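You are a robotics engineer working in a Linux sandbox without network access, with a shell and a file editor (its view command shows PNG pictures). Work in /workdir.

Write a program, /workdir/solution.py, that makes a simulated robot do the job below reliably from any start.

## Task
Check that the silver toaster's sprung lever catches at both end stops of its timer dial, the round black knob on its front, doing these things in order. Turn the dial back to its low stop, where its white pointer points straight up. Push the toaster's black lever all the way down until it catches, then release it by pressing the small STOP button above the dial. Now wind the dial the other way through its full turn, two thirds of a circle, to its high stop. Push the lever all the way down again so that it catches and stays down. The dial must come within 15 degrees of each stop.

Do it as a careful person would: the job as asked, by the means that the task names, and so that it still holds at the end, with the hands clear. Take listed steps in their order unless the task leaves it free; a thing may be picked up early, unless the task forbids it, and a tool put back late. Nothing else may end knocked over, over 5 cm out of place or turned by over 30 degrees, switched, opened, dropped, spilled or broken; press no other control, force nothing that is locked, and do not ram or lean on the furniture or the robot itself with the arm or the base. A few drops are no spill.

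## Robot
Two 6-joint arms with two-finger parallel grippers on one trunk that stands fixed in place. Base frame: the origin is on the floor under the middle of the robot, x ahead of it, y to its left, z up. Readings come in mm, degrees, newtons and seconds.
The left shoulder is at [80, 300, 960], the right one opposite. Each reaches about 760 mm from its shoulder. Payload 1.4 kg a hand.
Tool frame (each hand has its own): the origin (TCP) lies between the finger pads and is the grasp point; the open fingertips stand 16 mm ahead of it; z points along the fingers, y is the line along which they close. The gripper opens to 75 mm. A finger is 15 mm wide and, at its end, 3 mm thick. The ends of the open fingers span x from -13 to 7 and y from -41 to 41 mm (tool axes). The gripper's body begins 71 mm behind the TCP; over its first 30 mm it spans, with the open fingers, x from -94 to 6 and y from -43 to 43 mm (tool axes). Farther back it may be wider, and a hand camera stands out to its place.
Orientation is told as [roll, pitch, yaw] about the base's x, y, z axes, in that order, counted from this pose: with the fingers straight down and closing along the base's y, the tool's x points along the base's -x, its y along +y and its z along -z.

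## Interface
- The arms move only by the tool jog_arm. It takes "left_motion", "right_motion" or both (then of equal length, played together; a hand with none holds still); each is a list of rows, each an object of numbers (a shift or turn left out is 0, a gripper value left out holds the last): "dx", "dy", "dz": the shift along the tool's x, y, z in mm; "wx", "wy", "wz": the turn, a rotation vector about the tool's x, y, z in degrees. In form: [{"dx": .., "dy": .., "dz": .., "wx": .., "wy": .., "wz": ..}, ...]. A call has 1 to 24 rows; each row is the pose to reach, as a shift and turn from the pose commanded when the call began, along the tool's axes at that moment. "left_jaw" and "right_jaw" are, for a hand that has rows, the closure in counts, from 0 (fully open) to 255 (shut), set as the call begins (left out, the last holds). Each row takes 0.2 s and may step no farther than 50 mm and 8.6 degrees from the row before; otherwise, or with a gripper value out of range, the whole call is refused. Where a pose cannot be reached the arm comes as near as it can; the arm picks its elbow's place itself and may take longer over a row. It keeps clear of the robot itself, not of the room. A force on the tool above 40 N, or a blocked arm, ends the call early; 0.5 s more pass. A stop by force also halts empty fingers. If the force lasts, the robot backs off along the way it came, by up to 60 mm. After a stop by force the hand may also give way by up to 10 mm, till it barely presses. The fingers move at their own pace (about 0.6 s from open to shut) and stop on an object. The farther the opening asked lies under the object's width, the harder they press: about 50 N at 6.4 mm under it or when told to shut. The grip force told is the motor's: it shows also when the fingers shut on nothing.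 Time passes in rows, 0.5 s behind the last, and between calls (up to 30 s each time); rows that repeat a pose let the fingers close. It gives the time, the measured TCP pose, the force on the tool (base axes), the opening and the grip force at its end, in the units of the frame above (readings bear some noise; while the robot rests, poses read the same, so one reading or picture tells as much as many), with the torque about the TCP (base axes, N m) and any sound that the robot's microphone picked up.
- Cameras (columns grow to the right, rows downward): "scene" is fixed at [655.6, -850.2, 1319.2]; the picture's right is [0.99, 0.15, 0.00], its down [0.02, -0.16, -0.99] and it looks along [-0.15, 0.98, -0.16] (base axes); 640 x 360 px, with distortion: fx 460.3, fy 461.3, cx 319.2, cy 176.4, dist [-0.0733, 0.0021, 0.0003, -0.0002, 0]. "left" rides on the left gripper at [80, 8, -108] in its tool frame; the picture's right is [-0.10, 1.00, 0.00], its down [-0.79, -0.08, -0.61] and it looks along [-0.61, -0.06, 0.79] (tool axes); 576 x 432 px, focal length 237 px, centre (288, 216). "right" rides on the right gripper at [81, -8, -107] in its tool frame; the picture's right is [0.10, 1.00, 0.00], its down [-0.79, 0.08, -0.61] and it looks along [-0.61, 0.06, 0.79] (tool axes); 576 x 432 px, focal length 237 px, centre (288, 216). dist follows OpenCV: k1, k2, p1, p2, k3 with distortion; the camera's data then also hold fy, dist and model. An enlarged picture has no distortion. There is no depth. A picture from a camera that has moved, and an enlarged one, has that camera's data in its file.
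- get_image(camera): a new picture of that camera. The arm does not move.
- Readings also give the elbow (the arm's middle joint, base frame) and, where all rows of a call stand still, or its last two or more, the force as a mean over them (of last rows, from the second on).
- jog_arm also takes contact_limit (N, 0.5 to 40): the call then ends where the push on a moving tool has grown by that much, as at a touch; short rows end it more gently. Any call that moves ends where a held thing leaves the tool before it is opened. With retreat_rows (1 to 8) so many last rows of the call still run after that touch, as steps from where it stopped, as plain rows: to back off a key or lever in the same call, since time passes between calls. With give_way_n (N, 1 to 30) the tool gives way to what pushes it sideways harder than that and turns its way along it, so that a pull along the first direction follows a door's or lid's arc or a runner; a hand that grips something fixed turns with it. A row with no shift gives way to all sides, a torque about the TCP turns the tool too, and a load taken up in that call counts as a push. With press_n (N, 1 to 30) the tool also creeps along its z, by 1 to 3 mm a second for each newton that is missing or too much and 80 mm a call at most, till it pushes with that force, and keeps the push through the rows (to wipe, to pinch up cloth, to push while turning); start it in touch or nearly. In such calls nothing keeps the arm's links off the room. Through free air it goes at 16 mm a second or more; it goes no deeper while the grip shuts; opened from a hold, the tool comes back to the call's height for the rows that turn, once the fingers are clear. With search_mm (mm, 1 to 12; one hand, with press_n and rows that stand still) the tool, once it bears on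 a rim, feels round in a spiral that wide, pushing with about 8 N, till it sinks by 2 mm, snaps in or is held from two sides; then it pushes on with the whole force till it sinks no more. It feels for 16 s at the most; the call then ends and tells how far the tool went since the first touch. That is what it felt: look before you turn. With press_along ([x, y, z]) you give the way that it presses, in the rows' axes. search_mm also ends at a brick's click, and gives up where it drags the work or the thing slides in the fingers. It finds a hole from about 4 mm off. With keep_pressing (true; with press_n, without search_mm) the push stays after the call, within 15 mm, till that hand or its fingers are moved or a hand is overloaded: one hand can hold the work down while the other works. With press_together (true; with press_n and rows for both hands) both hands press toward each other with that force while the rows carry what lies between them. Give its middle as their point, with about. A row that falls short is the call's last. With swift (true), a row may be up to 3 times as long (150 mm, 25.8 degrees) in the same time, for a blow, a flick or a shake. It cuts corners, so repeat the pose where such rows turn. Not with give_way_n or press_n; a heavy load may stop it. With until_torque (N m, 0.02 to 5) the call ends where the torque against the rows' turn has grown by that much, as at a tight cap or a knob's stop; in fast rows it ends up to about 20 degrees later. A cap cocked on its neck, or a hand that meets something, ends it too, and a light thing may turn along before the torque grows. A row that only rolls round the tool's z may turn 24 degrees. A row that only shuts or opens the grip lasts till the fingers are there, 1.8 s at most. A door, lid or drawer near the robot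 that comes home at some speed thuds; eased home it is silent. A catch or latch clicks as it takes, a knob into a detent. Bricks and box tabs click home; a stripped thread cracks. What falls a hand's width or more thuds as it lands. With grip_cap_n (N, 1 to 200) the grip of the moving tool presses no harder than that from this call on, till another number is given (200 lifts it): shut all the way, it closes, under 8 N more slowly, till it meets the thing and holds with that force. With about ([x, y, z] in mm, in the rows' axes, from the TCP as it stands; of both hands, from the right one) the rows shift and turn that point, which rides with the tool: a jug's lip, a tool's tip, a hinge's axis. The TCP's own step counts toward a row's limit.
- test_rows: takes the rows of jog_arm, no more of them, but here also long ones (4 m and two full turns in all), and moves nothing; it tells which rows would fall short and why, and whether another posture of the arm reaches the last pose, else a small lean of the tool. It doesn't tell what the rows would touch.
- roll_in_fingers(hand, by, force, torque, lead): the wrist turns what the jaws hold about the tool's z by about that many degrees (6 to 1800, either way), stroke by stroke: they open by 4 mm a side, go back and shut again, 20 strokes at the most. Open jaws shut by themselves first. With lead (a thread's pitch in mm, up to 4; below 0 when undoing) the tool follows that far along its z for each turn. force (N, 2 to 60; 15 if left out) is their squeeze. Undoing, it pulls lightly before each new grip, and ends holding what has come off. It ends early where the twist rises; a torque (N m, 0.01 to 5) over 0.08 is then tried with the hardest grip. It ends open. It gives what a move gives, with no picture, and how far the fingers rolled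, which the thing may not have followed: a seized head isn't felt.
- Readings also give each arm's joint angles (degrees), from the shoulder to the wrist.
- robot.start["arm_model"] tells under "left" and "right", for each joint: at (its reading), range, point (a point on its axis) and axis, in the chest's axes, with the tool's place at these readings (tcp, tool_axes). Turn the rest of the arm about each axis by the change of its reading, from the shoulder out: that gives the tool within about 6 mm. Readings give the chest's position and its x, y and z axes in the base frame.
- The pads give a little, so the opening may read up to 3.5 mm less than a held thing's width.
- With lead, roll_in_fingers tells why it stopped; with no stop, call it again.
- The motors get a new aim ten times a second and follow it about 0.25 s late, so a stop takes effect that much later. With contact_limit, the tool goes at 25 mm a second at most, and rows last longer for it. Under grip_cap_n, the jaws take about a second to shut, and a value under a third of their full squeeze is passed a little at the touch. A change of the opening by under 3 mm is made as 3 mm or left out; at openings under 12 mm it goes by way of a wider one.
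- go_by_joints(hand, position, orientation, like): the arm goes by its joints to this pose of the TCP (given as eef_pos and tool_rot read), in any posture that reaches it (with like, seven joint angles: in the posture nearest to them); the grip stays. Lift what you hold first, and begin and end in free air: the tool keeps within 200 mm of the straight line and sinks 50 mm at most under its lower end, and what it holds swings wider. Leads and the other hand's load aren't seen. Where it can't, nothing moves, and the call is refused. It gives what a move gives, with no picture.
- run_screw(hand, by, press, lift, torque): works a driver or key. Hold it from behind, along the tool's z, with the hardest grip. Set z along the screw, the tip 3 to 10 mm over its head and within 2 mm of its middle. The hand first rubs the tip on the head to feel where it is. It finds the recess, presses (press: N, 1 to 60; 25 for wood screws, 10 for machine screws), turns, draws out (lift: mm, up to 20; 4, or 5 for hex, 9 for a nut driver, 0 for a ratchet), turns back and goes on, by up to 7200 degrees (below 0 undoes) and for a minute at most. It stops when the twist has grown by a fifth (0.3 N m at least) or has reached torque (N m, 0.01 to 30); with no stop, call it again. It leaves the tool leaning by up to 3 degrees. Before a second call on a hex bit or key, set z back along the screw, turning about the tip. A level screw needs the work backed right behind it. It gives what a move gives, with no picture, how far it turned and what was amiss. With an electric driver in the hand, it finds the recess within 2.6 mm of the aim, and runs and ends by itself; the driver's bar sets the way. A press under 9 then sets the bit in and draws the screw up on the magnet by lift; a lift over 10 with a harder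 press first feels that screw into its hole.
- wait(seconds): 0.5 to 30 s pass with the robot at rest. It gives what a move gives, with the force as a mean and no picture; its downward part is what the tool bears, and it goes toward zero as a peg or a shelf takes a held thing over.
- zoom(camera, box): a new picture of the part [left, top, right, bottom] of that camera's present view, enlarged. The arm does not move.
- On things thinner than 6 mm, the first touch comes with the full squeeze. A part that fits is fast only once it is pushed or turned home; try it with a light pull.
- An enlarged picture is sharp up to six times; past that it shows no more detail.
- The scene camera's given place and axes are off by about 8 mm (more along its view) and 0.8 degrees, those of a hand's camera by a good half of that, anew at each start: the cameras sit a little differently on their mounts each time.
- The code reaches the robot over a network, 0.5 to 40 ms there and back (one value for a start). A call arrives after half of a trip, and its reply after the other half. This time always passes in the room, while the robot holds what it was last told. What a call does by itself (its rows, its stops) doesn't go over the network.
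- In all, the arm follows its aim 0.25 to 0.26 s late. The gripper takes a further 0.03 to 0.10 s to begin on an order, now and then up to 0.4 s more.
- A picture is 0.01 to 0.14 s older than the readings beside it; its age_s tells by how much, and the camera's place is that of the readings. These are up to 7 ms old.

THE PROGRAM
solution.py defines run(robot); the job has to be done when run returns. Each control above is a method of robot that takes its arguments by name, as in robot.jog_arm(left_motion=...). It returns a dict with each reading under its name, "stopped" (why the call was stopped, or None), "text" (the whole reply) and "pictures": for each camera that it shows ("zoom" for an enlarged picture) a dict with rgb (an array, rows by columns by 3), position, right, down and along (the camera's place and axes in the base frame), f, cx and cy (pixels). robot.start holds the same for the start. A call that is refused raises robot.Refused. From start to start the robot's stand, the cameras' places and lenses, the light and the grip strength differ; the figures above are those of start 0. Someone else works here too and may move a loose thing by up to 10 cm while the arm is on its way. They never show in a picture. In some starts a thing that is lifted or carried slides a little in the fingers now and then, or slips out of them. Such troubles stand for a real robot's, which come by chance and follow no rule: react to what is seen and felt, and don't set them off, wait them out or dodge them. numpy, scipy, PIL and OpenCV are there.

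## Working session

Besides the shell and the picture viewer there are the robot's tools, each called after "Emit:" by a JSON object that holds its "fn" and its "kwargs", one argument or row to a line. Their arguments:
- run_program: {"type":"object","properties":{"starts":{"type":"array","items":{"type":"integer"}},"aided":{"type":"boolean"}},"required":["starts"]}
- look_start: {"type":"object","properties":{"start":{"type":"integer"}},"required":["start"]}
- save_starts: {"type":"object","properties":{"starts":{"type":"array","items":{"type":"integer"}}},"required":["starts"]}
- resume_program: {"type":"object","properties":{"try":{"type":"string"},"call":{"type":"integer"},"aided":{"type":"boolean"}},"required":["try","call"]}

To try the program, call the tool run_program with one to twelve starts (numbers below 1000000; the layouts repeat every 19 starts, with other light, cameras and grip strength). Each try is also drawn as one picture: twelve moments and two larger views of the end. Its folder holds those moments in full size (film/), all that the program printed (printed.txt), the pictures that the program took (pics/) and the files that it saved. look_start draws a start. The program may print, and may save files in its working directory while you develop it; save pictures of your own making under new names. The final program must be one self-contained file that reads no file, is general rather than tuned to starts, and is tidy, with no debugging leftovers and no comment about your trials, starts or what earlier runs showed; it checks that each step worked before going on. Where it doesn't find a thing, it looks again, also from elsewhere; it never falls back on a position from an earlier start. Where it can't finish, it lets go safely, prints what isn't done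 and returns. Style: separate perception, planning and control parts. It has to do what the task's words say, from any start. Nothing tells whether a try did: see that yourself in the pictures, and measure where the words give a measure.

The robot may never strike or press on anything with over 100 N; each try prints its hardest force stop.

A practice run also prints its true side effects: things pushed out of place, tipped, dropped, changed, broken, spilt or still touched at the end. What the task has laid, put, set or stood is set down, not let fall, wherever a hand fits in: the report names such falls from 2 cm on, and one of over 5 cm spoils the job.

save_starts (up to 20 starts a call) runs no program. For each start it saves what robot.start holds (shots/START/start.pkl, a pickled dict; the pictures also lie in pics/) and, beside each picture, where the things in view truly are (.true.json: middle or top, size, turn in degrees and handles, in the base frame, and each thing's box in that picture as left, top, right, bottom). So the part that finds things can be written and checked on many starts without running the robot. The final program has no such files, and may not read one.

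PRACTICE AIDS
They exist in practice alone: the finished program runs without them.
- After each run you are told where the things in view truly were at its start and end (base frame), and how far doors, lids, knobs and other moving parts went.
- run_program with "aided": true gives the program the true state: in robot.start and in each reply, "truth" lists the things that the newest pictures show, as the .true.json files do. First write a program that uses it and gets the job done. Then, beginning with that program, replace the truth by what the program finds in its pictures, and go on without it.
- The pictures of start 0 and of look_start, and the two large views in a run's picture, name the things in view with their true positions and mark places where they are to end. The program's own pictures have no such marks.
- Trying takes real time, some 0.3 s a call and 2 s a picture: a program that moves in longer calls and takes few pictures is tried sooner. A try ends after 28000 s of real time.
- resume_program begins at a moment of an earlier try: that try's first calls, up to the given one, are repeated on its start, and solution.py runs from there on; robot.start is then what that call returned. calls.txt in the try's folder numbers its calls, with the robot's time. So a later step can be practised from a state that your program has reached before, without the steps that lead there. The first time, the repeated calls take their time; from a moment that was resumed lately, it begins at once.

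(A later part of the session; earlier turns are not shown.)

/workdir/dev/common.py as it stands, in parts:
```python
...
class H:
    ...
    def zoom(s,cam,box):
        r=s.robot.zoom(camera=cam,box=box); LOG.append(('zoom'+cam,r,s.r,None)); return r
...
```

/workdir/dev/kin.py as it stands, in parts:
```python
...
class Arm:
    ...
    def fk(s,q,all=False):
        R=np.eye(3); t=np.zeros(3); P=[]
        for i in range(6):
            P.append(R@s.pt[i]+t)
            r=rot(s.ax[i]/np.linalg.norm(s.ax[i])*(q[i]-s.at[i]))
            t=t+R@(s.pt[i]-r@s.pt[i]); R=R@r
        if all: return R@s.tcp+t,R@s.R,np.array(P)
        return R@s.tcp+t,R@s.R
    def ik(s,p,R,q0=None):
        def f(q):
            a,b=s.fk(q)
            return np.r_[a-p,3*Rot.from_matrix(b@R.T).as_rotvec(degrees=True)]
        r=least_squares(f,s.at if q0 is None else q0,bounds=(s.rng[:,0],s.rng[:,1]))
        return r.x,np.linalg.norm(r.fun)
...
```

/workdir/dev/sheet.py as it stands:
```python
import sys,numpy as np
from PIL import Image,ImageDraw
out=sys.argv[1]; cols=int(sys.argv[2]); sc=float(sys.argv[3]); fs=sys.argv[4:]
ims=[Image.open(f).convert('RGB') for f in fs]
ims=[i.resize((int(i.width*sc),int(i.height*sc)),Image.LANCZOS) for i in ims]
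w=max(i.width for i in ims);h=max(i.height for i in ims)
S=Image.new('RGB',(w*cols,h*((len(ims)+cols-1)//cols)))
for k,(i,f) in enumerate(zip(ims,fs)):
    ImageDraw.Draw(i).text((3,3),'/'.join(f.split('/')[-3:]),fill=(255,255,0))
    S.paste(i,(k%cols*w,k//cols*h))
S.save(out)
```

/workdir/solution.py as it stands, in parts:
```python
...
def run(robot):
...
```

Emit:
{"fn": "run_program", "kwargs": {
  "starts": [0],
  "aided": true
}}

```text
start 0: the program ran to its end; ended at 78 s after 106 calls; force stops 0; side effects: none; picture: runs/004_start0/film.png
truly, at the start (base frame, mm): browning dial middle [642.0, 47.0, 971.0], turned to 100.0 degrees (shut 0.0, open 240.0); toaster lever middle [734.0, 103.0, 1054.0], slid to -0.0 (shut 0.0, open 55.0); toaster cancel button middle [645.0, 47.0, 1026.0], slid to -0.0 (shut 0.0, open 2.0); dishwasher power button middle [375.0, -349.0, 752.0], slid to -0.0 (shut 0.0, open 2.0); dishwasher start button middle [375.0, -409.0, 752.0], slid to -0.0 (shut 0.0, open 2.0); dishwasher program dial middle [373.0, -582.0, 762.0], turned to -0.0 degrees (shut 0.0, open 240.0); leftover egg roll middle [609.0, 420.0, 934.0], turned -90.0 degrees; side plate middle [630.0, 420.0, 924.0], turned -90.0 degrees; leftover egg roll middle [647.0, 420.0, 934.0], turned -90.0 degrees; dishwasher door middle [403.0, -434.0, 496.0], turned to -0.0 degrees (shut 0.0, open 88.0)
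truly, at the end (base frame, mm): browning dial middle [642.0, 47.0, 971.0], turned to 100.0 degrees (shut 0.0, open 240.0); toaster lever middle [734.0, 103.0, 1054.0], slid to -0.0 (shut 0.0, open 55.0); toaster cancel button middle [645.0, 47.0, 1026.0], slid to -0.0 (shut 0.0, open 2.0); dishwasher power button middle [375.0, -349.0, 752.0], slid to -0.0 (shut 0.0, open 2.0); dishwasher start button middle [375.0, -409.0, 752.0], slid to -0.0 (shut 0.0, open 2.0); toaster middle [790.0, 92.0, 1016.0], turned -90.0 degrees; dishwasher program dial middle [373.0, -582.0, 762.0], turned to -0.0 degrees (shut 0.0, open 240.0); red kettle middle [794.0, -195.0, 1075.0], turned -28.0 degrees; kettle lid middle [805.0, -175.0, 1112.0], turned -28.0 degrees; hot plate middle [804.0, -255.0, 943.0], turned -90.0 degrees; leftover egg roll middle [609.0, 420.0, 934.0], turned -90.0 degrees; side plate middle [630.0, 420.0, 924.0], turned -90.0 degrees; leftover egg roll middle [647.0, 420.0, 934.0], turned -90.0 degrees; dishwasher door middle [403.0, -434.0, 496.0], turned to -0.0 degrees (shut 0.0, open 88.0); hot plate cord middle [999.0, 4.0, 927.0]
truly, parts that move: browning dial turns from 0 (shut) to 240 (open) degrees: 100 at the start, 100 to 100 on the way, 100 at the end; toaster lever slides from 0 (shut) to 55 (open) mm: -0 at the start, -0 to -0 on the way, -0 at the end; toaster cancel button slides from 0 (shut) to 2 (open) mm: -0 at the start, -0 to -0 on the way, -0 at the end; dishwasher power button slides from 0 (shut) to 2 (open) mm: -0 at the start, -0 to -0 on the way, -0 at the end; dishwasher start button slides from 0 (shut) to 2 (open) mm: -0 at the start, -0 to -0 on the way, -0 at the end; dishwasher program dial turns from 0 (shut) to 240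 (open) degrees: -0 at the start, -0 to -0 on the way, -0 at the end; dishwasher door turns from 0 (shut) to 88 (open) degrees: -0 at the start, -0 to -0 on the way, -0 at the end; left hot plate knob turns from 0 (shut) to 165 (open) degrees: 0 at the start, 0 to 0 on the way, 0 at the end
7] [0.1 0.3 0.1] F [1.7, -1.8, 1.6] [0.01, 0.03, 0.03] 74.9 []
move 56.2 None cmd [ 590.   47. 1010.] err [-0.6 -0.3  1.4] [0.  0.2 0. ] F [-1.1, 0.4, 0.8] [0.02, 0.04, 0.07] 74.9 []
move 56.9 None cmd [ 590.   47. 1008.] err [-0.6 -1.1  2.9] [-0.1  0.1 -0.1] F [1.3, -0.5, 2.0] [0.06, 0.08, -0.01] 74.9 []
move 57.6 None cmd [ 590.   47. 1006.] err [-1.2 -1.1  2.2] [0.  0.2 0. ] F [-1.6, 1.5, 1.4] [0.05, 0.09, -0.01] 74.9 []
move 58.3 None cmd [ 590.   47. 1004.] err [-0.9 -0.5  2.7] [-0.1  0.1  0. ] F [2.2, -1.1, 1.6] [0.06, 0.03, 0.0] 74.9 []
move 59.0 None cmd [ 590.   47. 1006.] err [-1.  -0.8  0.8] [-0.   0.1  0. ] F [-2.4, 1.3, -1.1] [0.01, 0.04, 0.02] 74.9 []
move 59.8 None cmd [ 590.   47. 1008.] err [-1.  -0.7 -1.2] [-0.1  0.1 -0.1] F [-2.4, 1.9, -0.5] [-0.03, -0.03, 0.0] 74.9 []
move 60.5 None cmd [ 590.   47. 1010.] err [-1.4 -0.9 -3.1] [-0.   0.2 -0.1] F [0.9, -1.1, -1.4] [-0.03, -0.05, -0.02] 74.9 []
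move 61.4 None cmd [580.  47. 985.] err [ 0.2  1.7 -7.6] [ 0.6  1.2 -0.1] F [5.4, -2.5, -0.3] [0.09, 0.09, -0.04] 74.9 []
move 62.7 None cmd [580.  47. 985.] err [-0.2 -1.5 -6.3] [ 0.8  0.6 -0.2] F [1.6, 0.0, -1.8] [0.07, -0.04, 0.01] 74.9 []
move 64.1 None cmd [580.  47. 985.] err [-0.2  0.1 -6.6] [1.  0.8 0. ] F [0.1, -0.4, -1.0] [0.1, 0.08, 0.05] 74.9 []
move 65.4 None cmd [580.  47. 985.] err [ 0.4 -1.1  8.6] [ 0.1 -0.7  0.2] F [1.5, -0.8, 1.4] [0.06, -0.02, 0.04] 74.9 []
move 66.8 None cmd [580.  47. 985.] err [ -0.3   1.2 -10.2] [-0.   0.8 -0.2] F [-0.1, 1.2, -2.3] [-0.08, -0.05, -0.03] 74.9 []
move 68.2 None cmd [580.  47. 985.] err [-0.6  1.7  2.9] [-0.3 -0.2 -0.1] F [-8.3, 4.8, -2.0] [-0.12, -0.06, -0.06] 74.9 []
move 69.6 None cmd [580.  47. 985.] err [-0.9  0.7  2.6] [-0.5 -0.3  0.2] F [-5.7, 5.8, -1.4] [-0.1, -0.09, -0.06] 74.9 []
move 70.9 None cmd [580.  47. 985.] err [-1.1  1.   4.2] [-0.7 -0.2 -0.1] F [-0.8, 0.0, 1.2] [-0.02, 0.06, -0.02] 74.9 []
move 72.3 None cmd [580.  47. 985.] err [-0.8  2.4  0.8] [-0.3  0.5 -0.3] F [-5.3, 5.1, -0.4] [0.01, 0.06, -0.04] 74.9 []
move 73.7 None cmd [580.  47. 985.] err [0.4 1.  5. ] [-0.7 -0.2 -0.1] F [-5.0, 5.4, 1.6] [-0.06, 0.04, -0.06] 74.9 []
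move 75.1 None cmd [580.  47. 985.] err [ 1.4 -2.7 -4.4] [0.4 0.1 0. ] F [6.9, -6.4, 0.2] [0.04, -0.05, 0.02] 74.9 []
move 76.4 None cmd [580.  47. 985.] err [ 0.9 -2.3 -5. ] [0.8 0.4 0. ] F [4.4, -5.6, 0.5] [0.03, -0.02, 0.0] 74.9 []
move 77.8 None cmd [580.  47. 985.] err [ 0.  -1.8 -5.6] [ 1.   0.8 -0.1] F [4.1, -3.6, -0.8] [0.07, -0.03, 0.0] 74.9 []
```

```bash
cd /workdir; cut -c1-125 runs/004_start0/printed.txt | head -76; cd runs/004_start0/pics; ls *.png | tr '\n' ' '; python3 -c "
import glob,subprocess
fs=sorted(glob.glob('*zoom.png'))
subprocess.run(['python3','/workdir/dev/sheet.py','/workdir/pics/s.png','3','1']+fs[:9])
subprocess.run(['python3','/workdir/dev/sheet.py','/workdir/pics/s2.png','3','1']+fs[9:18])
"
```

```text
move 1.6 None cmd [ 290.  300. 1000.] err [-0.9  1.3 -3.9] [-0.   0.7  0.2] F [-1.7, -0.6, -2.9] [0.04, -0.06, 0.04] 74.9 []
move 3.7 None cmd [ 350.  250. 1050.] err [ 0.1 -0.5  0.6] [-0.1  0.4 -0.3] F [0.9, 0.1, 0.3] [0.04, -0.02, -0.05] 74.9 []
go 4.9 None cmd [ 480.  100. 1030.] err [-3.6  2.  -2.4] [ 0.1  0.7 -0.4] F [-5.1, 3.6, -4.0] [0.01, 0.03, -0.12] 74.9 []
move 6.1 None cmd [ 540.   90. 1020.] err [-2.  -0.4  3.6] [-0.4 -0.4  0.2] F [-6.8, 3.5, -2.8] [-0.03, -0.01, 0.06] 74.9 []
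move 7.8 None cmd [ 540.  130. 1020.] err [ 1.5 -1.  -4.5] [0.2 0.5 0.1] F [-3.1, -0.4, -2.4] [-0.02, -0.08, 0.11] 74.9 []
move 10.1 None cmd [ 540.   60. 1020.] err [-0.4  1.9  3. ] [-0.5 -0.1 -0.1] F [-7.6, 7.3, -4.5] [-0.1, 0.02, -0.07] 74.9 []
move 12.1 None cmd [ 540.   90. 1040.] err [-1.  -0.4  4.2] [-0.4 -0.8  0.1] F [-7.4, 2.9, -4.0] [-0.05, -0.08, 0.08] 74.9 []
move 13.8 None cmd [ 560.   90. 1010.] err [ 1.4  0.9 -6.5] [0.1 0.6 0.1] F [6.6, -3.6, 0.2] [-0.01, 0.12, -0.04] 74.9 []
move 15.1 None cmd [ 590.   47. 1010.] err [-0.2  1.7  2.3] [-0.2 -0.2 -0.1] F [-9.5, 6.0, -2.8] [-0.11, -0.07, 0.01] 74.9 []
move 16.2 None cmd [ 590.   47. 1010.] err [0.  1.4 3.2] [-0.2 -0.3 -0.1] F [-0.6, 0.8, 0.6] [0.0, 0.04, -0.01] 0.0 []
move 17.3 None cmd [ 590.   47. 1010.] err [-0.6  1.3  2.1] [-0.2 -0.1  0.1] F [-3.8, 1.2, -1.0] [0.01, -0.05, 0.0] 74.9 []
move 18.1 None cmd [ 588.   47. 1010.] err [1.3 1.1 2.3] [-0.3 -0.1  0.1] F [-0.4, -0.1, 0.2] [0.01, -0.02, -0.02] 74.9 []
move 18.8 None cmd [ 586.   47. 1010.] err [2.8 0.6 2.5] [-0.3 -0.1  0.1] F [3.0, -1.4, 1.2] [0.03, 0.0, -0.03] 74.9 []
move 19.5 None cmd [ 584.   47. 1010.] err [ 1.5  0.7 -4. ] [ 0.2  0.6 -0. ] F [4.9, -2.9, 0.9] [0.01, 0.07, -0.05] 74.9 []
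move 20.2 None cmd [ 582.   47. 1010.] err [ 2.   0.5 -5.8] [ 0.3  0.8 -0.2] F [6.5, -3.1, 0.6] [0.02, 0.04, -0.03] 74.9 []
move 20.9 None cmd [ 580.   47. 1010.] err [ 1.2  0.  -7. ] [ 0.5  1.  -0.2] F [5.2, -3.2, 0.6] [0.05, 0.07, -0.06] 74.9 []
move 21.7 None cmd [ 578.   47. 1010.] err [ 1.2  0.7 -7.1] [ 0.5  1.  -0.3] F [4.1, -1.0, -1.1] [0.0, 0.02, -0.07] 74.9 []
move 22.4 None cmd [ 576.   47. 1010.] err [ 1.5  0.5 -6.1] [ 0.5  0.9 -0.2] F [4.2, -2.8, 0.7] [0.04, 0.08, -0.09] 74.9 []
move 23.1 None cmd [ 578.   47. 1010.] err [-0.3  0.8 -6.2] [ 0.5  1.  -0.2] F [1.7, -1.5, 0.5] [0.04, 0.07, -0.03] 74.9 []
move 23.8 None cmd [ 580.   47. 1010.] err [-1.8  1.5 -6.4] [ 0.5  1.  -0.2] F [0.5, -0.2, -0.3] [0.02, 0.07, -0.02] 74.9 []
move 24.6 None cmd [ 582.   47. 1010.] err [-2.4  1.2 -3.5] [ 0.3  0.6 -0.2] F [-2.9, 2.0, -2.0] [0.04, 0.01, -0.03] 74.9 []
move 25.3 None cmd [ 584.   47. 1010.] err [-2.4  0.4  1.7] [-0.1 -0.  -0.1] F [-3.5, 2.2, -0.9] [0.01, 0.01, -0.03] 74.9 []
move 26.0 None cmd [ 586.   47. 1010.] err [-2.5 -0.1  2.7] [-0.2 -0.1  0. ] F [-8.0, 5.3, -2.9] [0.03, -0.02, 0.0] 74.9 []
move 26.7 None cmd [ 588.   47. 1010.] err [-2.1 -1.   3. ] [-0.3 -0.3  0.1] F [-5.0, 1.9, -1.4] [-0.03, -0.03, 0.07] 74.9 []
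move 27.4 None cmd [ 590.   47. 1010.] err [-2.1 -1.2  3.8] [-0.4 -0.4 -0. ] F [-5.6, 3.3, -1.4] [-0.04, -0.06, 0.05] 74.9 []
move 28.1 None cmd [ 592.   47. 1010.] err [-2.  -1.1  3.1] [-0.4 -0.4  0.1] F [-5.0, 2.5, -2.5] [-0.04, -0.08, 0.05] 74.9 []
move 28.9 None cmd [ 594.   47. 1010.] err [-1.9 -1.   2.9] [-0.5 -0.4  0.2] F [-4.3, 1.9, -2.4] [-0.07, -0.04, 0.06] 74.9 []
move 29.6 None cmd [ 596.   47. 1010.] err [-2.4 -1.4  3.6] [-0.5 -0.4  0.2] F [-9.3, 5.8, -2.7] [-0.01, -0.13, 0.08] 74.9 []
move 30.3 None cmd [ 594.   47. 1010.] err [-0.7 -1.7  4.4] [-0.5 -0.5  0.2] F [3.3, -2.7, 1.4] [0.03, 0.03, 0.04] 74.9 []
move 31.0 None cmd [ 592.   47. 1010.] err [ 0.5 -1.6  1.9] [-0.4 -0.2  0.2] F [3.4, -2.2, 1.5] [0.03, -0.02, 0.0] 74.9 []
move 31.7 None cmd [ 590.   47. 1010.] err [ 0.5 -0.9 -2.6] [-0.   0.3  0.2] F [5.2, -3.5, 2.0] [0.04, 0.02, -0.03] 74.9 []
move 32.5 None cmd [ 590.   49. 1010.] err [-0.1 -2.2 -4.7] [0.1 0.5 0.2] F [1.2, 1.3, -0.9] [-0.01, -0.05, -0.01] 74.9 []
move 33.2 None cmd [ 590.   51. 1010.] err [-0.1 -2.8 -5.8] [0.2 0.6 0.3] F [4.1, -3.7, 0.3] [0.02, 0.03, 0.05] 74.9 []
move 33.9 None cmd [ 590.   53. 1010.] err [ 0.2 -2.3 -6.5] [0.2 0.8 0.3] F [4.6, -2.9, 0.9] [0.01, 0.02, 0.03] 74.9 []
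move 34.6 None cmd [ 590.   55. 1010.] err [ 0.3 -2.1 -6.5] [0.3 0.9 0.3] F [3.0, -3.4, 0.9] [0.03, 0.03, 0.06] 74.9 []
move 35.3 None cmd [ 590.   57. 1010.] err [-0.2 -2.2 -6.4] [0.2 0.8 0.4] F [3.5, -2.9, 1.3] [0.02, 0.04, 0.08] 74.9 []
move 36.0 None cmd [ 590.   59. 1010.] err [-0.2 -1.7 -6.5] [0.2 0.8 0.4] F [4.6, -3.4, 1.2] [0.03, 0.02, 0.07] 74.9 []
move 36.8 None cmd [ 590.   61. 1010.] err [ 0.1 -1.3 -6.8] [0.2 0.8 0.3] F [3.2, -2.5, 0.2] [0.0, 0.04, 0.06] 74.9 []
move 37.5 None cmd [ 590.   59. 1010.] err [-0.2  0.2 -6.5] [0.2 0.9 0.3] F [0.5, -0.5, -0.6] [0.0, 0.04, 0.03] 74.9 []
move 38.2 None cmd [ 590.   57. 1010.] err [-0.6  0.9 -6.7] [0.2 0.8 0.2] F [0.3, 0.2, -1.2] [0.01, 0.03, 0.01] 74.9 []
move 38.9 None cmd [ 590.   55. 1010.] err [-1.1  2.2 -6.5] [0.2 0.8 0.1] F [-4.7, 3.2, -3.6] [-0.03, 0.01, -0.03] 74.9 []
move 39.6 None cmd [ 590.   53. 1010.] err [-1.4  2.3 -5.6] [ 0.1  0.7 -0.1] F [-4.2, 3.6, -3.2] [-0.03, -0.01, -0.02] 74.9 [
move 40.4 None cmd [ 590.   51. 1010.] err [-0.8  1.9 -1.2] [-0.1  0.2 -0.2] F [-3.6, 2.9, -2.1] [-0.03, -0.02, -0.04] 74.9 [
move 41.1 None cmd [ 590.   49. 1010.] err [-0.1  2.   2. ] [-0.3 -0.1 -0.2] F [-4.1, 3.2, -2.3] [-0.06, -0.05, -0.03] 74.9 [
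move 41.8 None cmd [ 590.   47. 1010.] err [-0.8  2.4  2.4] [-0.3 -0.2 -0.2] F [-8.3, 6.7, -2.7] [-0.05, -0.07, -0.13] 74.9 [
move 42.5 None cmd [ 590.   45. 1010.] err [-0.5  1.8  3.2] [-0.3 -0.2 -0.2] F [-5.0, 4.5, -1.7] [0.02, 0.0, -0.02] 74.9 []
move 43.2 None cmd [ 590.   43. 1010.] err [-0.8  1.3  3.3] [-0.3 -0.2 -0.2] F [-5.1, 4.1, -1.2] [-0.04, -0.04, -0.06] 74.9 [
move 44.0 None cmd [ 590.   41. 1010.] err [-0.5  1.9  3.6] [-0.3 -0.3 -0.2] F [-4.8, 2.8, -1.3] [-0.01, -0.03, -0.03] 74.9 [
move 44.7 None cmd [ 590.   43. 1010.] err [-0.1  0.5  3.8] [-0.3 -0.3 -0.2] F [0.1, 1.4, -0.8] [0.03, 0.02, 0.0] 74.9 []
move 45.4 None cmd [ 590.   45. 1010.] err [ 0.3 -0.2  4. ] [-0.3 -0.3 -0. ] F [1.0, -0.5, 0.0] [0.04, 0.0, 0.01] 74.9 []
move 46.1 None cmd [ 590.   47. 1010.] err [ 0.4 -1.9  3.8] [-0.3 -0.3 -0. ] F [2.3, -1.3, 1.0] [-0.01, -0.01, -0.01] 74.9 []
move 46.8 None cmd [ 590.   47. 1012.] err [ 0.7 -1.5  1.9] [-0.3 -0.3  0.1] F [0.6, -0.8, -0.4] [-0.05, -0.05, 0.02] 74.9 []
move 47.6 None cmd [ 590.   47. 1014.] err [ 0.  -1.5 -0.8] [-0.2 -0.1  0. ] F [-2.4, 1.3, -1.5] [-0.03, -0.03, 0.01] 74.9 []
move 48.3 None cmd [ 590.   47. 1016.] err [-0.8 -1.  -3.9] [ 0.   0.2 -0. ] F [-2.5, 0.8, -2.3] [-0.05, -0.05, 0.0] 74.9 []
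move 49.0 None cmd [ 590.   47. 1018.] err [-0.6 -0.3 -5.4] [ 0.   0.3 -0. ] F [-2.4, 0.8, -2.3] [-0.05, -0.06, 0.01] 74.9 []
move 49.7 None cmd [ 590.   47. 1020.] err [-0.3 -0.5 -4.8] [ 0.1  0.3 -0. ] F [-2.9, 1.7, 1.0] [0.01, -0.03, 0.07] 74.9 []
move 50.4 None cmd [ 590.   47. 1022.] err [-0.3 -0.7 -5.5] [ 0.1  0.4 -0. ] F [-4.4, 3.3, -1.9] [-0.01, -0.06, 0.01] 74.9 []
move 51.1 None cmd [ 590.   47. 1024.] err [-0.1 -0.9 -5.3] [0.1 0.3 0.1] F [-4.5, 2.9, -2.3] [-0.02, -0.05, 0.01] 74.9 []
move 51.9 None cmd [ 590.   47. 1022.] err [-0.1 -0.9 -3.1] [ 0.   0.3 -0. ] F [-0.9, -0.2, -1.2] [0.05, 0.0, 0.03] 74.9 []
move 52.6 None cmd [ 590.   47. 1020.] err [ 0.  -0.9 -1.1] [ 0.   0.3 -0. ] F [1.3, -1.2, 0.8] [0.03, 0.04, 0.01] 74.9 []
move 53.3 None cmd [ 590.   47. 1018.] err [-0.3 -0.9 -0.6] [ 0.   0.3 -0. ] F [3.6, -2.3, 1.4] [0.07, 0.04, 0.01] 74.9 []
move 54.0 None cmd [ 590.   47. 1016.] err [ 0.  -0.8  1.1] [0.  0.2 0.1] F [3.3, -2.0, 0.9] [0.04, 0.06, -0.02] 74.9 []
move 54.7 None cmd [ 590.   47. 1014.] err [-0.3 -0.8  1. ] [0.  0.2 0.1] F [1.0, -1.0, 0.6] [0.03, 0.04, 0.02] 74.9 []
move 55.5 None cmd [ 590.   47. 1012.] err [-0.6 -0.8  0.7] [0.1 0.3 0.1] F [1.7, -1.8, 1.6] [0.01, 0.03, 0.03] 74.9 []
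move 56.2 None cmd [ 590.   47. 1010.] err [-0.6 -0.3  1.4] [0.  0.2 0. ] F [-1.1, 0.4, 0.8] [0.02, 0.04, 0.07] 74.9 []
move 56.9 None cmd [ 590.   47. 1008.] err [-0.6 -1.1  2.9] [-0.1  0.1 -0.1] F [1.3, -0.5, 2.0] [0.06, 0.08, -0.01] 74.9 []
move 57.6 None cmd [ 590.   47. 1006.] err [-1.2 -1.1  2.2] [0.  0.2 0. ] F [-1.6, 1.5, 1.4] [0.05, 0.09, -0.01] 74.9 []
move 58.3 None cmd [ 590.   47. 1004.] err [-0.9 -0.5  2.7] [-0.1  0.1  0. ] F [2.2, -1.1, 1.6] [0.06, 0.03, 0.0] 74.9 []
move 59.0 None cmd [ 590.   47. 1006.] err [-1.  -0.8  0.8] [-0.   0.1  0. ] F [-2.4, 1.3, -1.1] [0.01, 0.04, 0.02] 74.9 []
move 59.8 None cmd [ 590.   47. 1008.] err [-1.  -0.7 -1.2] [-0.1  0.1 -0.1] F [-2.4, 1.9, -0.5] [-0.03, -0.03, 0.0] 74.9 []
move 60.5 None cmd [ 590.   47. 1010.] err [-1.4 -0.9 -3.1] [-0.   0.2 -0.1] F [0.9, -1.1, -1.4] [-0.03, -0.05, -0.02] 74.9 [
move 61.4 None cmd [580.  47. 985.] err [ 0.2  1.7 -7.6] [ 0.6  1.2 -0.1] F [5.4, -2.5, -0.3] [0.09, 0.09, -0.04] 74.9 []
move 62.7 None cmd [580.  47. 985.] err [-0.2 -1.5 -6.3] [ 0.8  0.6 -0.2] F [1.6, 0.0, -1.8] [0.07, -0.04, 0.01] 74.9 []
move 64.1 None cmd [580.  47. 985.] err [-0.2  0.1 -6.6] [1.  0.8 0. ] F [0.1, -0.4, -1.0] [0.1, 0.08, 0.05] 74.9 []
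move 65.4 None cmd [580.  47. 985.] err [ 0.4 -1.1  8.6] [ 0.1 -0.7  0.2] F [1.5, -0.8, 1.4] [0.06, -0.02, 0.04] 74.9 []
move 66.8 None cmd [580.  47. 985.] err [ -0.3   1.2 -10.2] [-0.   0.8 -0.2] F [-0.1, 1.2, -2.3] [-0.08, -0.05, -0.03] 74.9 [
000_left.png 000_right.png 000_scene.png 004_zoom.png 005_zoom.png 006_zoom.png 009_zoom.png 011_zoom.png 013_zoom.png 016_zoom.png 018_zoom.png 020_zoom.png 022_zoom.png 096_zoom.png 098_zoom.png 100_zoom.png 102_zoom.png 105_zoom.png 107_zoom.png 109_zoom.png 111_zoom.png 114_zoom.png 116_zoom.png 118_zoom.png 120_zoom.png 
```

View /workdir/pics/s.png

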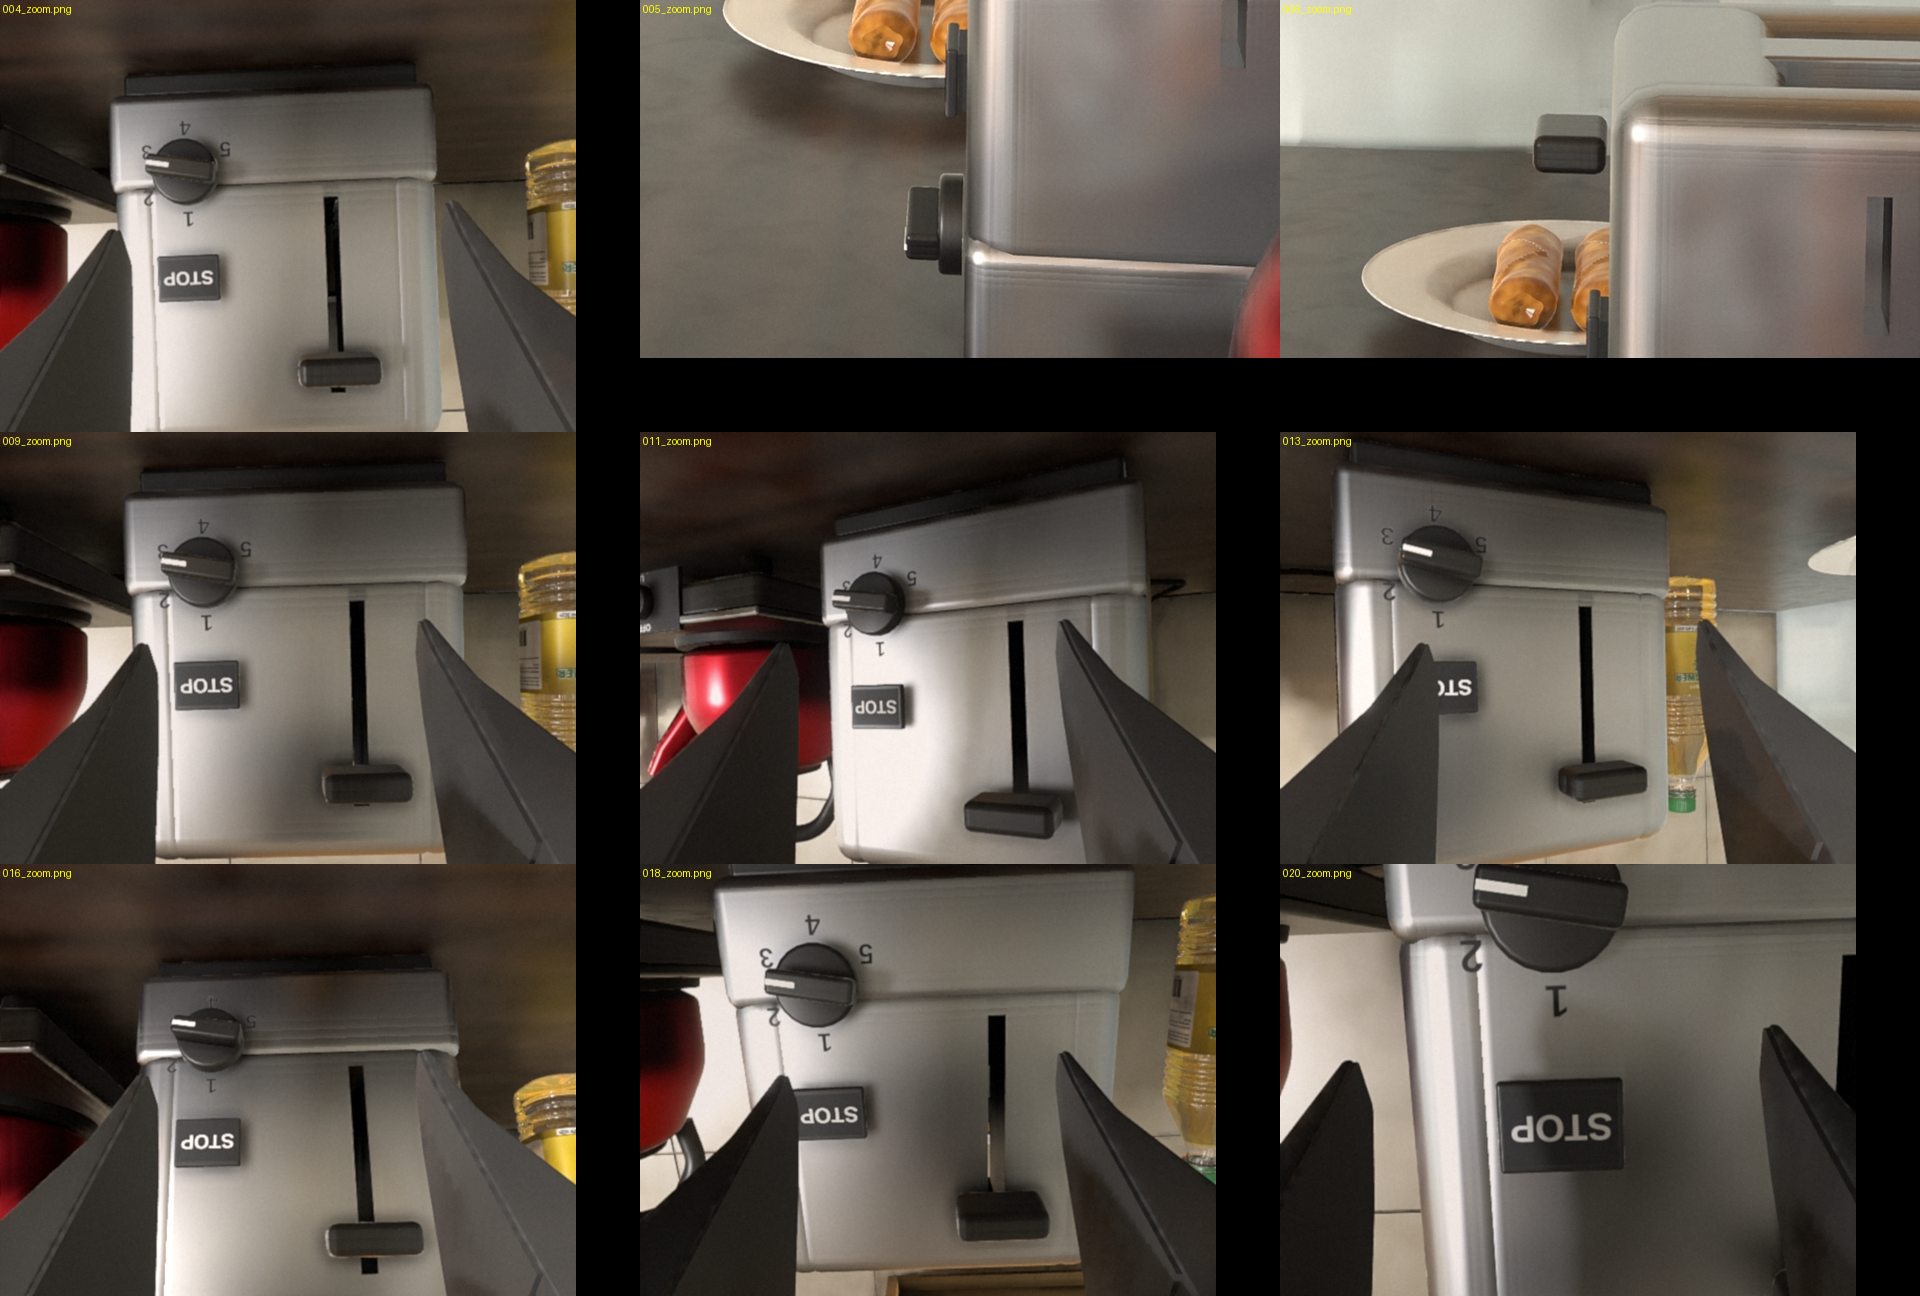

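View /workdir/pics/s2.png

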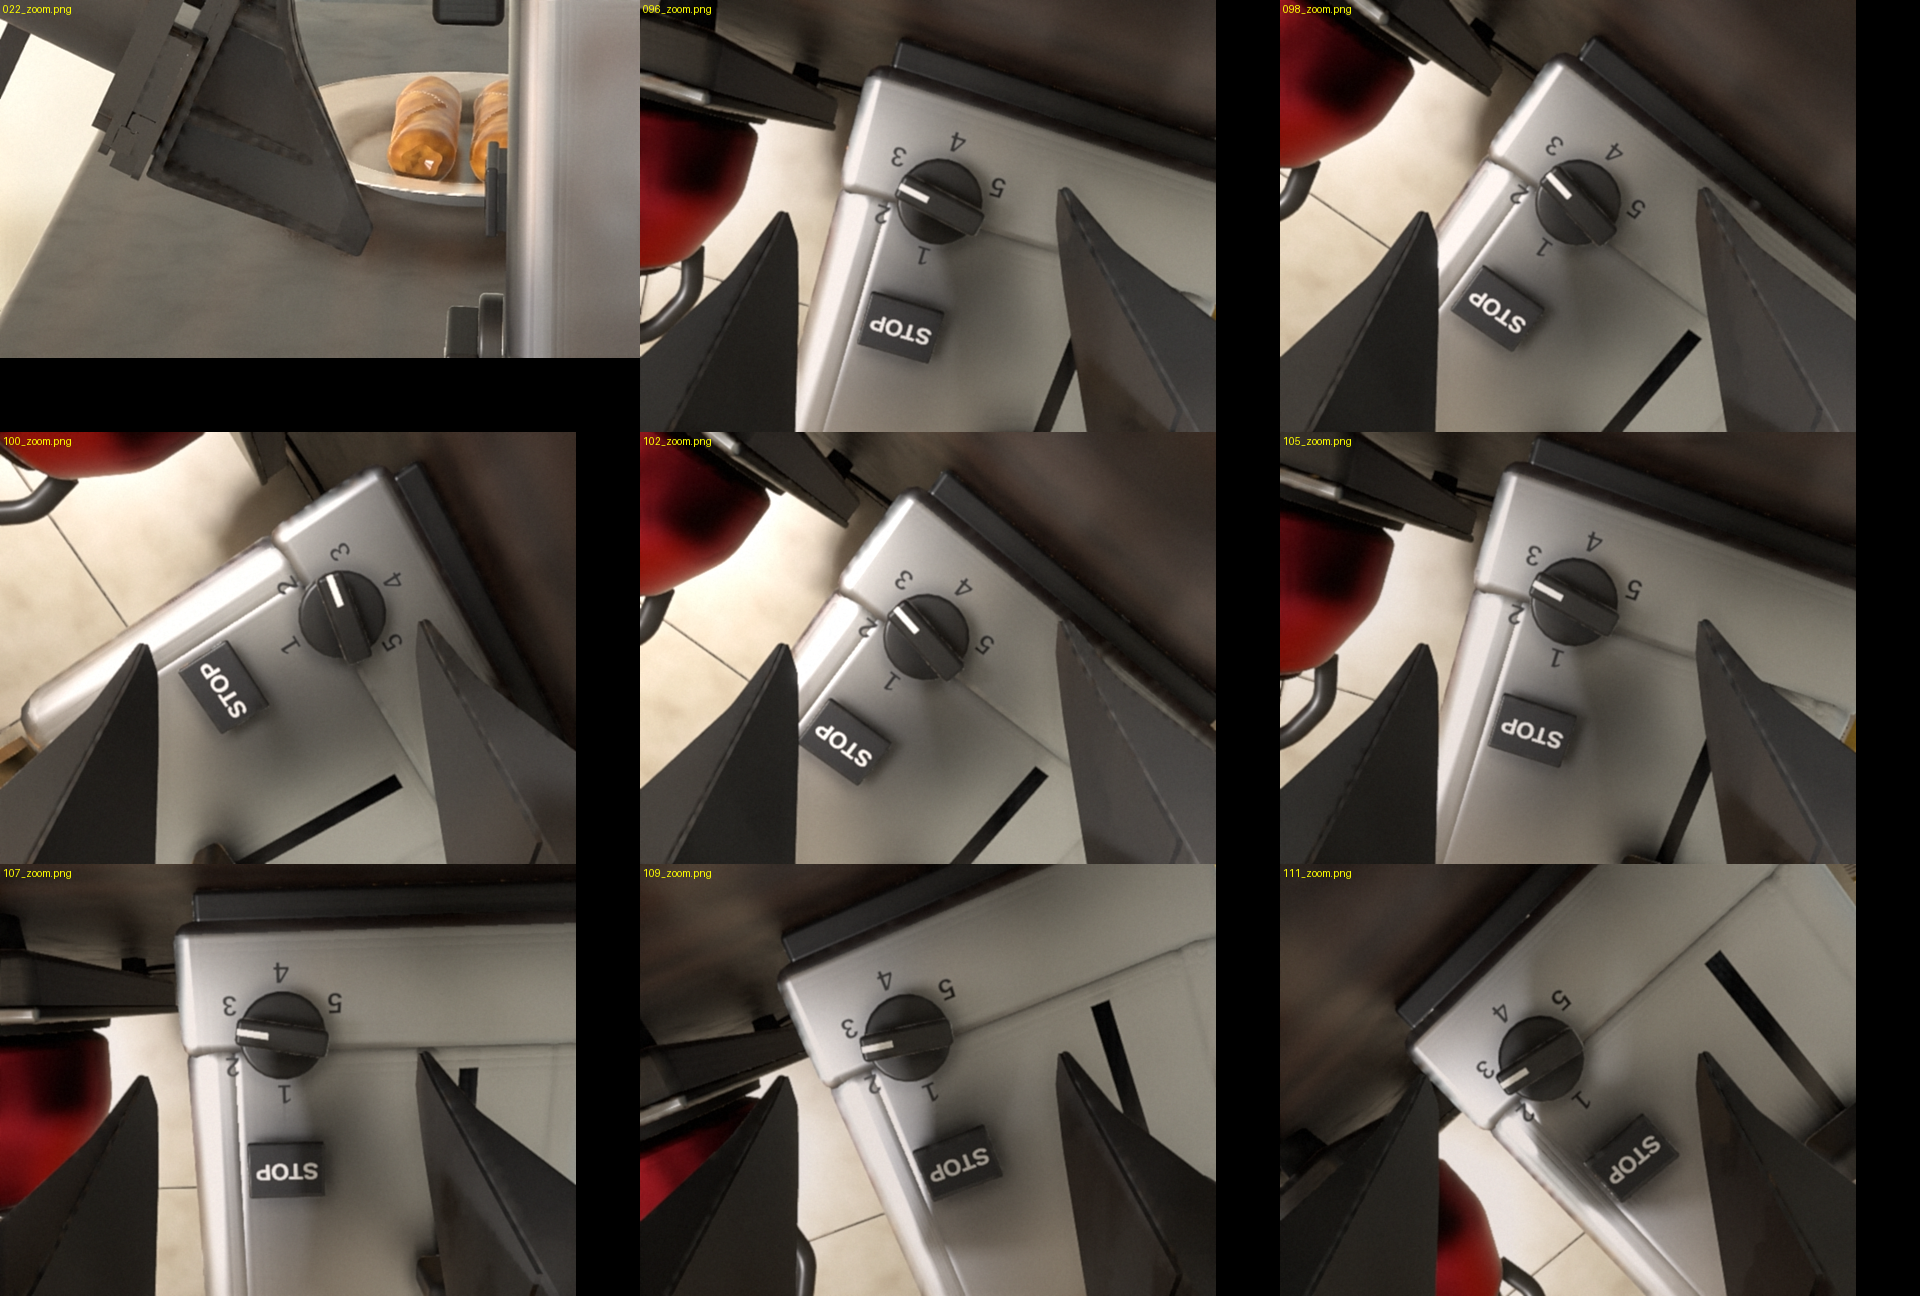

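```bash
cd /workdir; cat > dev/jerr.py <<'EOF'
import sys; sys.path.insert(0,'dev')
from kin import *
np.set_printoptions(precision=2,suppress=True,linewidth=200,floatmode='fixed')
st=pickle.load(open('shots/0/start.pkl','rb'))
a=Arm(st,'left')
L=pickle.load(open(sys.argv[1],'rb'))
prev=None
for tag,r,p,R in L:
    if tag in('move','go'):
        q=np.array(r['left_joint angles'])[a.idx]
        qc,e=a.ik(p,R,q)
        pf,Rf=a.fk(q)
        dq=qc-prev if prev is not None else 0*qc
        prev=qc
        print('dq',np.array2string(dq,formatter={'float':lambda x:'%6.1f'%x}),'err',np.array2string(q-qc,formatter={'float':lambda x:'%5.2f'%x}),'fk',(pf-r['left_eef_pos']).round(1))
EOF
python3 dev/jerr.py runs/004_start0/log.pkl | awk 'NR<=34 || NR>=50'
```

```text
dq [  -0.0   -0.0    0.0    0.0    0.0   -0.0] err [-0.30  0.42  0.60 -0.23  0.00 -0.09] fk [-0.20 -0.00 -0.30]
dq [  15.2  -22.4   17.5  -37.1   12.1    9.3] err [-0.12  0.36 -0.54  0.59 -0.40 -0.10] fk [-0.20  0.10 -0.20]
dq [  17.3   40.8  -29.3   -7.7   13.3   11.7] err [-0.12 -0.54  0.78  0.37 -0.62 -0.19] fk [-0.30 -0.30 -0.20]
dq [  -3.2   12.6  -13.8    0.2   -2.4   -2.3] err [ 0.16 -0.66  0.26  0.06  0.17  0.32] fk [0.00 0.10 0.30]
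dq [ -11.3   -6.4    9.4   -6.7  -28.6  -22.9] err [ 0.14  0.71 -0.32  0.01  0.15  0.10] fk [-0.10 -0.40  0.70]
dq [  18.5   24.9  -41.4   37.0   50.2   52.3] err [-0.30 -0.92  1.02 -0.63 -0.53 -0.26] fk [ 0.10  0.30 -0.50]
dq [ -10.1    4.7  -19.6   15.1  -29.8  -25.8] err [ 0.07 -1.51  2.01 -1.33  0.16  0.26] fk [0.30 0.30 0.20]
dq [   3.8  -26.6   71.6  -80.1   13.5  -10.9] err [-0.24  0.68 -0.09  0.04 -0.23  0.18] fk [ 0.10 -0.00  0.70]
dq [   2.1   12.1  -21.9   15.9    0.8    3.7] err [-0.15 -0.49  0.46 -0.29 -0.19 -0.14] fk [-0.20 -0.20 -0.10]
dq [   0.0    0.0   -0.0    0.0    0.0    0.0] err [-0.15 -0.49  0.26 -0.19 -0.19 -0.14] fk [-0.10 -0.00  0.20]
dq [  -0.0   -0.0    0.0   -0.0    0.0   -0.0] err [-0.05 -0.49  0.26  0.11  0.01  0.16] fk [-0.40 -0.10  0.50]
dq [   0.1   -0.4    0.6   -0.2    0.1    0.1] err [-0.18 -0.10 -0.34  0.28 -0.10  0.09] fk [-0.30  0.10  0.30]
dq [   0.1   -0.4    0.6   -0.2    0.1    0.1] err [-0.31  0.29 -0.93  0.44 -0.22  0.02] fk [0.20 0.60 0.10]
dq [   0.1   -0.4    0.6   -0.2    0.1    0.1] err [-0.24  0.68 -0.52  0.50 -0.34 -0.06] fk [ 0.20  0.20 -0.60]
dq [   0.1   -0.4    0.6   -0.2    0.1    0.1] err [-0.28  0.87 -0.70  0.56 -0.45 -0.03] fk [ 0.20 -0.00  0.50]
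dq [   0.1   -0.4    0.6   -0.2    0.1    0.1] err [-0.21  0.95 -0.57  0.71 -0.37 -0.11] fk [ 0.20  0.60 -0.40]
dq [   0.1   -0.4    0.6   -0.1    0.1    0.1] err [-0.25  0.83 -0.43  0.66 -0.49 -0.18] fk [-0.00  0.10 -0.00]
dq [   0.1   -0.4    0.6   -0.1    0.1    0.1] err [-0.29  0.91 -0.69  0.80 -0.51 -0.16] fk [ 0.30  0.30 -0.30]
dq [  -0.1    0.4   -0.6    0.1   -0.1   -0.1] err [-0.15  0.53 -0.13  0.66 -0.39 -0.08] fk [ 0.10 -0.00 -0.20]
dq [  -0.1    0.4   -0.6    0.1   -0.1   -0.1] err [-0.11  0.15  0.43  0.41 -0.27 -0.01] fk [0.20 0.00 0.30]
dq [  -0.1    0.4   -0.6    0.2   -0.1   -0.1] err [ 0.02 -0.23  0.60  0.36 -0.15  0.07] fk [-0.30 -0.20  0.10]
dq [  -0.1    0.4   -0.6    0.2   -0.1   -0.1] err [ 0.06 -0.52  0.38  0.20 -0.04  0.14] fk [ 0.30  0.10 -0.20]
dq [  -0.1    0.4   -0.6    0.2   -0.1   -0.1] err [ 0.09 -0.71  0.47  0.04  0.08  0.22] fk [0.30 0.50 0.60]
dq [  -0.1    0.4   -0.6    0.2   -0.1   -0.1] err [ 0.22 -0.60  0.46 -0.12  0.20  0.19] fk [-0.20  0.30 -0.10]
dq [  -0.1    0.4   -0.6    0.2   -0.1   -0.1] err [ 0.25 -0.69  0.46 -0.29  0.21  0.26] fk [ 0.00 -0.00  0.60]
dq [  -0.1    0.4   -0.6    0.2   -0.1   -0.1] err [ 0.28 -0.59  0.46 -0.26  0.32  0.33] fk [-0.10 -0.20  0.20]
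dq [  -0.1    0.4   -0.6    0.2   -0.1   -0.1] err [ 0.21 -0.58  0.47 -0.34  0.34  0.41] fk [0.20 0.30 0.60]
dq [  -0.1    0.4   -0.6    0.2   -0.1   -0.1] err [ 0.34 -0.59  0.49 -0.22  0.35  0.48] fk [-0.10 -0.40 -0.50]
dq [   0.1   -0.4    0.6   -0.2    0.1    0.1] err [ 0.21 -0.28 -0.13 -0.14  0.34  0.41] fk [0.30 0.10 0.00]
dq [   0.1   -0.4    0.6   -0.2    0.1    0.1] err [ 0.18  0.11 -0.44  0.04  0.22  0.33] fk [-0.10 -0.40  0.30]
dq [   0.1   -0.4    0.6   -0.2    0.1    0.1] err [ 0.05  0.41 -0.34  0.21  0.11  0.26] fk [0.10 0.10 0.50]
dq [  -0.2   -0.3    0.4   -0.2   -0.2   -0.1] err [ 0.26  0.77 -0.46  0.42  0.29  0.38] fk [-0.10 -0.20 -0.60]
dq [  -0.2   -0.3    0.4   -0.2   -0.2   -0.1] err [ 0.26  0.93 -0.67  0.63  0.37  0.49] fk [ 0.20  0.40 -0.00]
dq [  -0.2   -0.3    0.4   -0.2   -0.2   -0.1] err [ 0.27  1.08 -0.77  0.83  0.35  0.50] fk [-0.20 -0.20 -0.70]
dq [  -0.2   -0.3    0.4   -0.2   -0.2   -0.1] err [-0.05 -0.25 -0.33  0.10 -0.17  0.05] fk [ 0.30 -0.10  0.50]
dq [  -0.2   -0.3    0.4   -0.2   -0.2   -0.1] err [ 0.15  0.01 -0.74  0.31  0.01  0.16] fk [ 0.20 -0.40  0.70]
dq [   0.0   -0.1   -0.4    0.4    0.0   -0.0] err [ 0.15  0.07 -0.37 -0.12  0.01  0.16] fk [-0.10 -0.80  0.60]
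dq [   0.0   -0.1   -0.4    0.4    0.0    0.0] err [ 0.15  0.12  0.00 -0.24  0.01  0.16] fk [-0.10 -0.40  0.40]
dq [   0.0   -0.0   -0.4    0.4   -0.0    0.0] err [ 0.15  0.17  0.39 -0.27  0.01  0.16] fk [-0.10 -0.30  0.20]
dq [  -0.0   -0.0   -0.4    0.4    0.0    0.0] err [ 0.05  0.21  0.67 -0.51  0.01  0.16] fk [-0.00  0.00 -0.10]
dq [  -0.0   -0.0   -0.4    0.4    0.0   -0.0] err [ 0.05  0.25  0.36 -0.24  0.01  0.16] fk [-0.10  0.00  0.30]
dq [  -0.0   -0.0   -0.4    0.4   -0.0    0.0] err [ 0.05  0.29  0.36 -0.18  0.01  0.16] fk [-0.20  0.30  0.50]
dq [   0.0   -0.0   -0.4    0.4    0.0    0.0] err [ 0.05  0.33  0.36 -0.31  0.01  0.16] fk [-0.00  0.30  0.30]
dq [  -0.0    0.0    0.4   -0.4    0.0    0.0] err [ 0.05  0.29 -0.04  0.02  0.01  0.16] fk [0.20 0.10 0.50]
dq [   0.0    0.0    0.4   -0.4   -0.0    0.0] err [ 0.05  0.25 -0.44  0.46  0.01  0.16] fk [0.10 0.10 0.50]
dq [   0.0    0.0    0.4   -0.4    0.0    0.0] err [ 0.05  0.21 -0.43  0.59  0.01  0.16] fk [ 0.00  0.40 -0.10]
dq [  -0.0    0.0    0.4   -0.4   -0.0   -0.0] err [ 0.05  0.17 -0.71  0.83  0.01  0.16] fk [-0.10  0.10  0.10]
dq [   0.0    0.0    0.4   -0.4    0.0    0.0] err [ 0.05  0.12 -0.70  0.86  0.01  0.16] fk [0.10 0.20 0.40]
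dq [  -0.0    0.1    0.4   -0.4    0.0   -0.0] err [ 0.05  0.07 -0.57  0.88  0.01  0.16] fk [-0.00  0.50  0.20]
dq [   0.0    0.1    0.4   -0.4   -0.0    0.0] err [ 0.05  0.01 -0.54  0.81  0.01  0.16] fk [ 0.00 -0.10  0.10]
dq [  -0.0    0.1    0.4   -0.4   -0.0    0.0] err [ 0.15 -0.05 -0.71  0.94  0.11  0.16] fk [-0.20  0.00  0.10]
dq [  -0.0    0.1    0.4   -0.4   -0.0    0.0] err [ 0.15 -0.11 -0.57  0.86  0.11  0.16] fk [0.20 0.20 0.60]
dq [   0.0    0.1    0.4   -0.4    0.0    0.0] err [ 0.05 -0.18 -0.53  0.78  0.01  0.16] fk [0.30 0.20 0.60]
dq [  -0.0   -0.1   -0.4    0.4   -0.0   -0.0] err [ 0.15 -0.11 -0.17  0.36  0.11  0.16] fk [-0.00 -0.20  0.50]
dq [  -0.0   -0.1   -0.4    0.4   -0.0    0.0] err [ 0.15 -0.05  0.19 -0.06  0.01  0.16] fk [-0.10 -0.50  0.50]
dq [   0.0   -0.1   -0.4    0.4    0.0   -0.0] err [ 0.15  0.01  0.56 -0.29  0.11  0.16] fk [-0.00  0.20 -0.20]
dq [   0.7   -0.9    7.1   -6.0    0.6    0.4] err [-0.31  0.71 -0.25  0.84 -0.37 -0.11] fk [ 0.10  0.70 -0.20]
dq [  -4.1   -4.0    8.8   -9.2  -11.4   14.7] err [ 0.26  0.83 -0.29  0.34  0.23 -0.39] fk [-0.20 -0.20 -0.80]
dq [  -3.9   -1.5    8.6  -12.7  -10.3   15.5] err [ 0.13  0.58 -0.31  0.85  0.29 -0.46] fk [-0.20 -0.20 -0.10]
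dq [  -3.0    1.7    7.3  -15.9   -7.9   16.8] err [ 0.28 -0.75 -0.46  0.72  0.48 -0.30] fk [-0.40 -0.30 -0.90]
dq [   3.0   -1.7   -7.3   15.9    7.9  -16.8] err [-0.27  0.78  0.69 -0.75 -0.61  0.14] fk [-0.20 -0.10  0.20]
dq [   3.9    1.5   -8.6   12.7   10.3  -15.5] err [-0.24 -0.57  0.51 -0.16 -0.47  0.01] fk [-0.30  0.00 -0.80]
dq [   4.1    4.0   -8.8    9.2   11.4  -14.7] err [-0.01 -0.59  0.65 -0.46 -0.07  0.39] fk [-0.20 -0.30 -0.30]
dq [   3.7    5.5   -7.9    5.1   11.6  -15.0] err [-0.14 -0.79  0.52 -0.00 -0.43  0.30] fk [ 0.10  0.20 -0.70]
dq [   3.0    5.8   -5.3   -0.6   10.9  -17.1] err [-0.25 -0.72  0.59  0.51 -0.81  0.20] fk [-0.10 -0.30 -0.00]
dq [   2.1    5.2   -0.7  -10.1    9.3  -22.3] err [-0.12 -0.60 -0.18  0.60 -0.38  0.44] fk [ 0.10 -0.50 -0.10]
dq [  -2.1   -5.2    0.7   10.1   -9.3   22.3] err [ 0.15  0.98 -0.81 -0.09  0.29 -0.20] fk [0.10 0.20 0.90]
dq [  -3.0   -5.8    5.3    0.6  -10.9   17.1] err [ 0.26  1.01 -0.78  0.30  0.37 -0.30] fk [-0.20 -0.20  0.40]
dq [  -3.7   -5.5    7.9   -5.1  -11.6   15.0] err [ 0.29  1.01 -0.95  0.94  0.33 -0.41] fk [ 0.00 -0.30  0.20]
```

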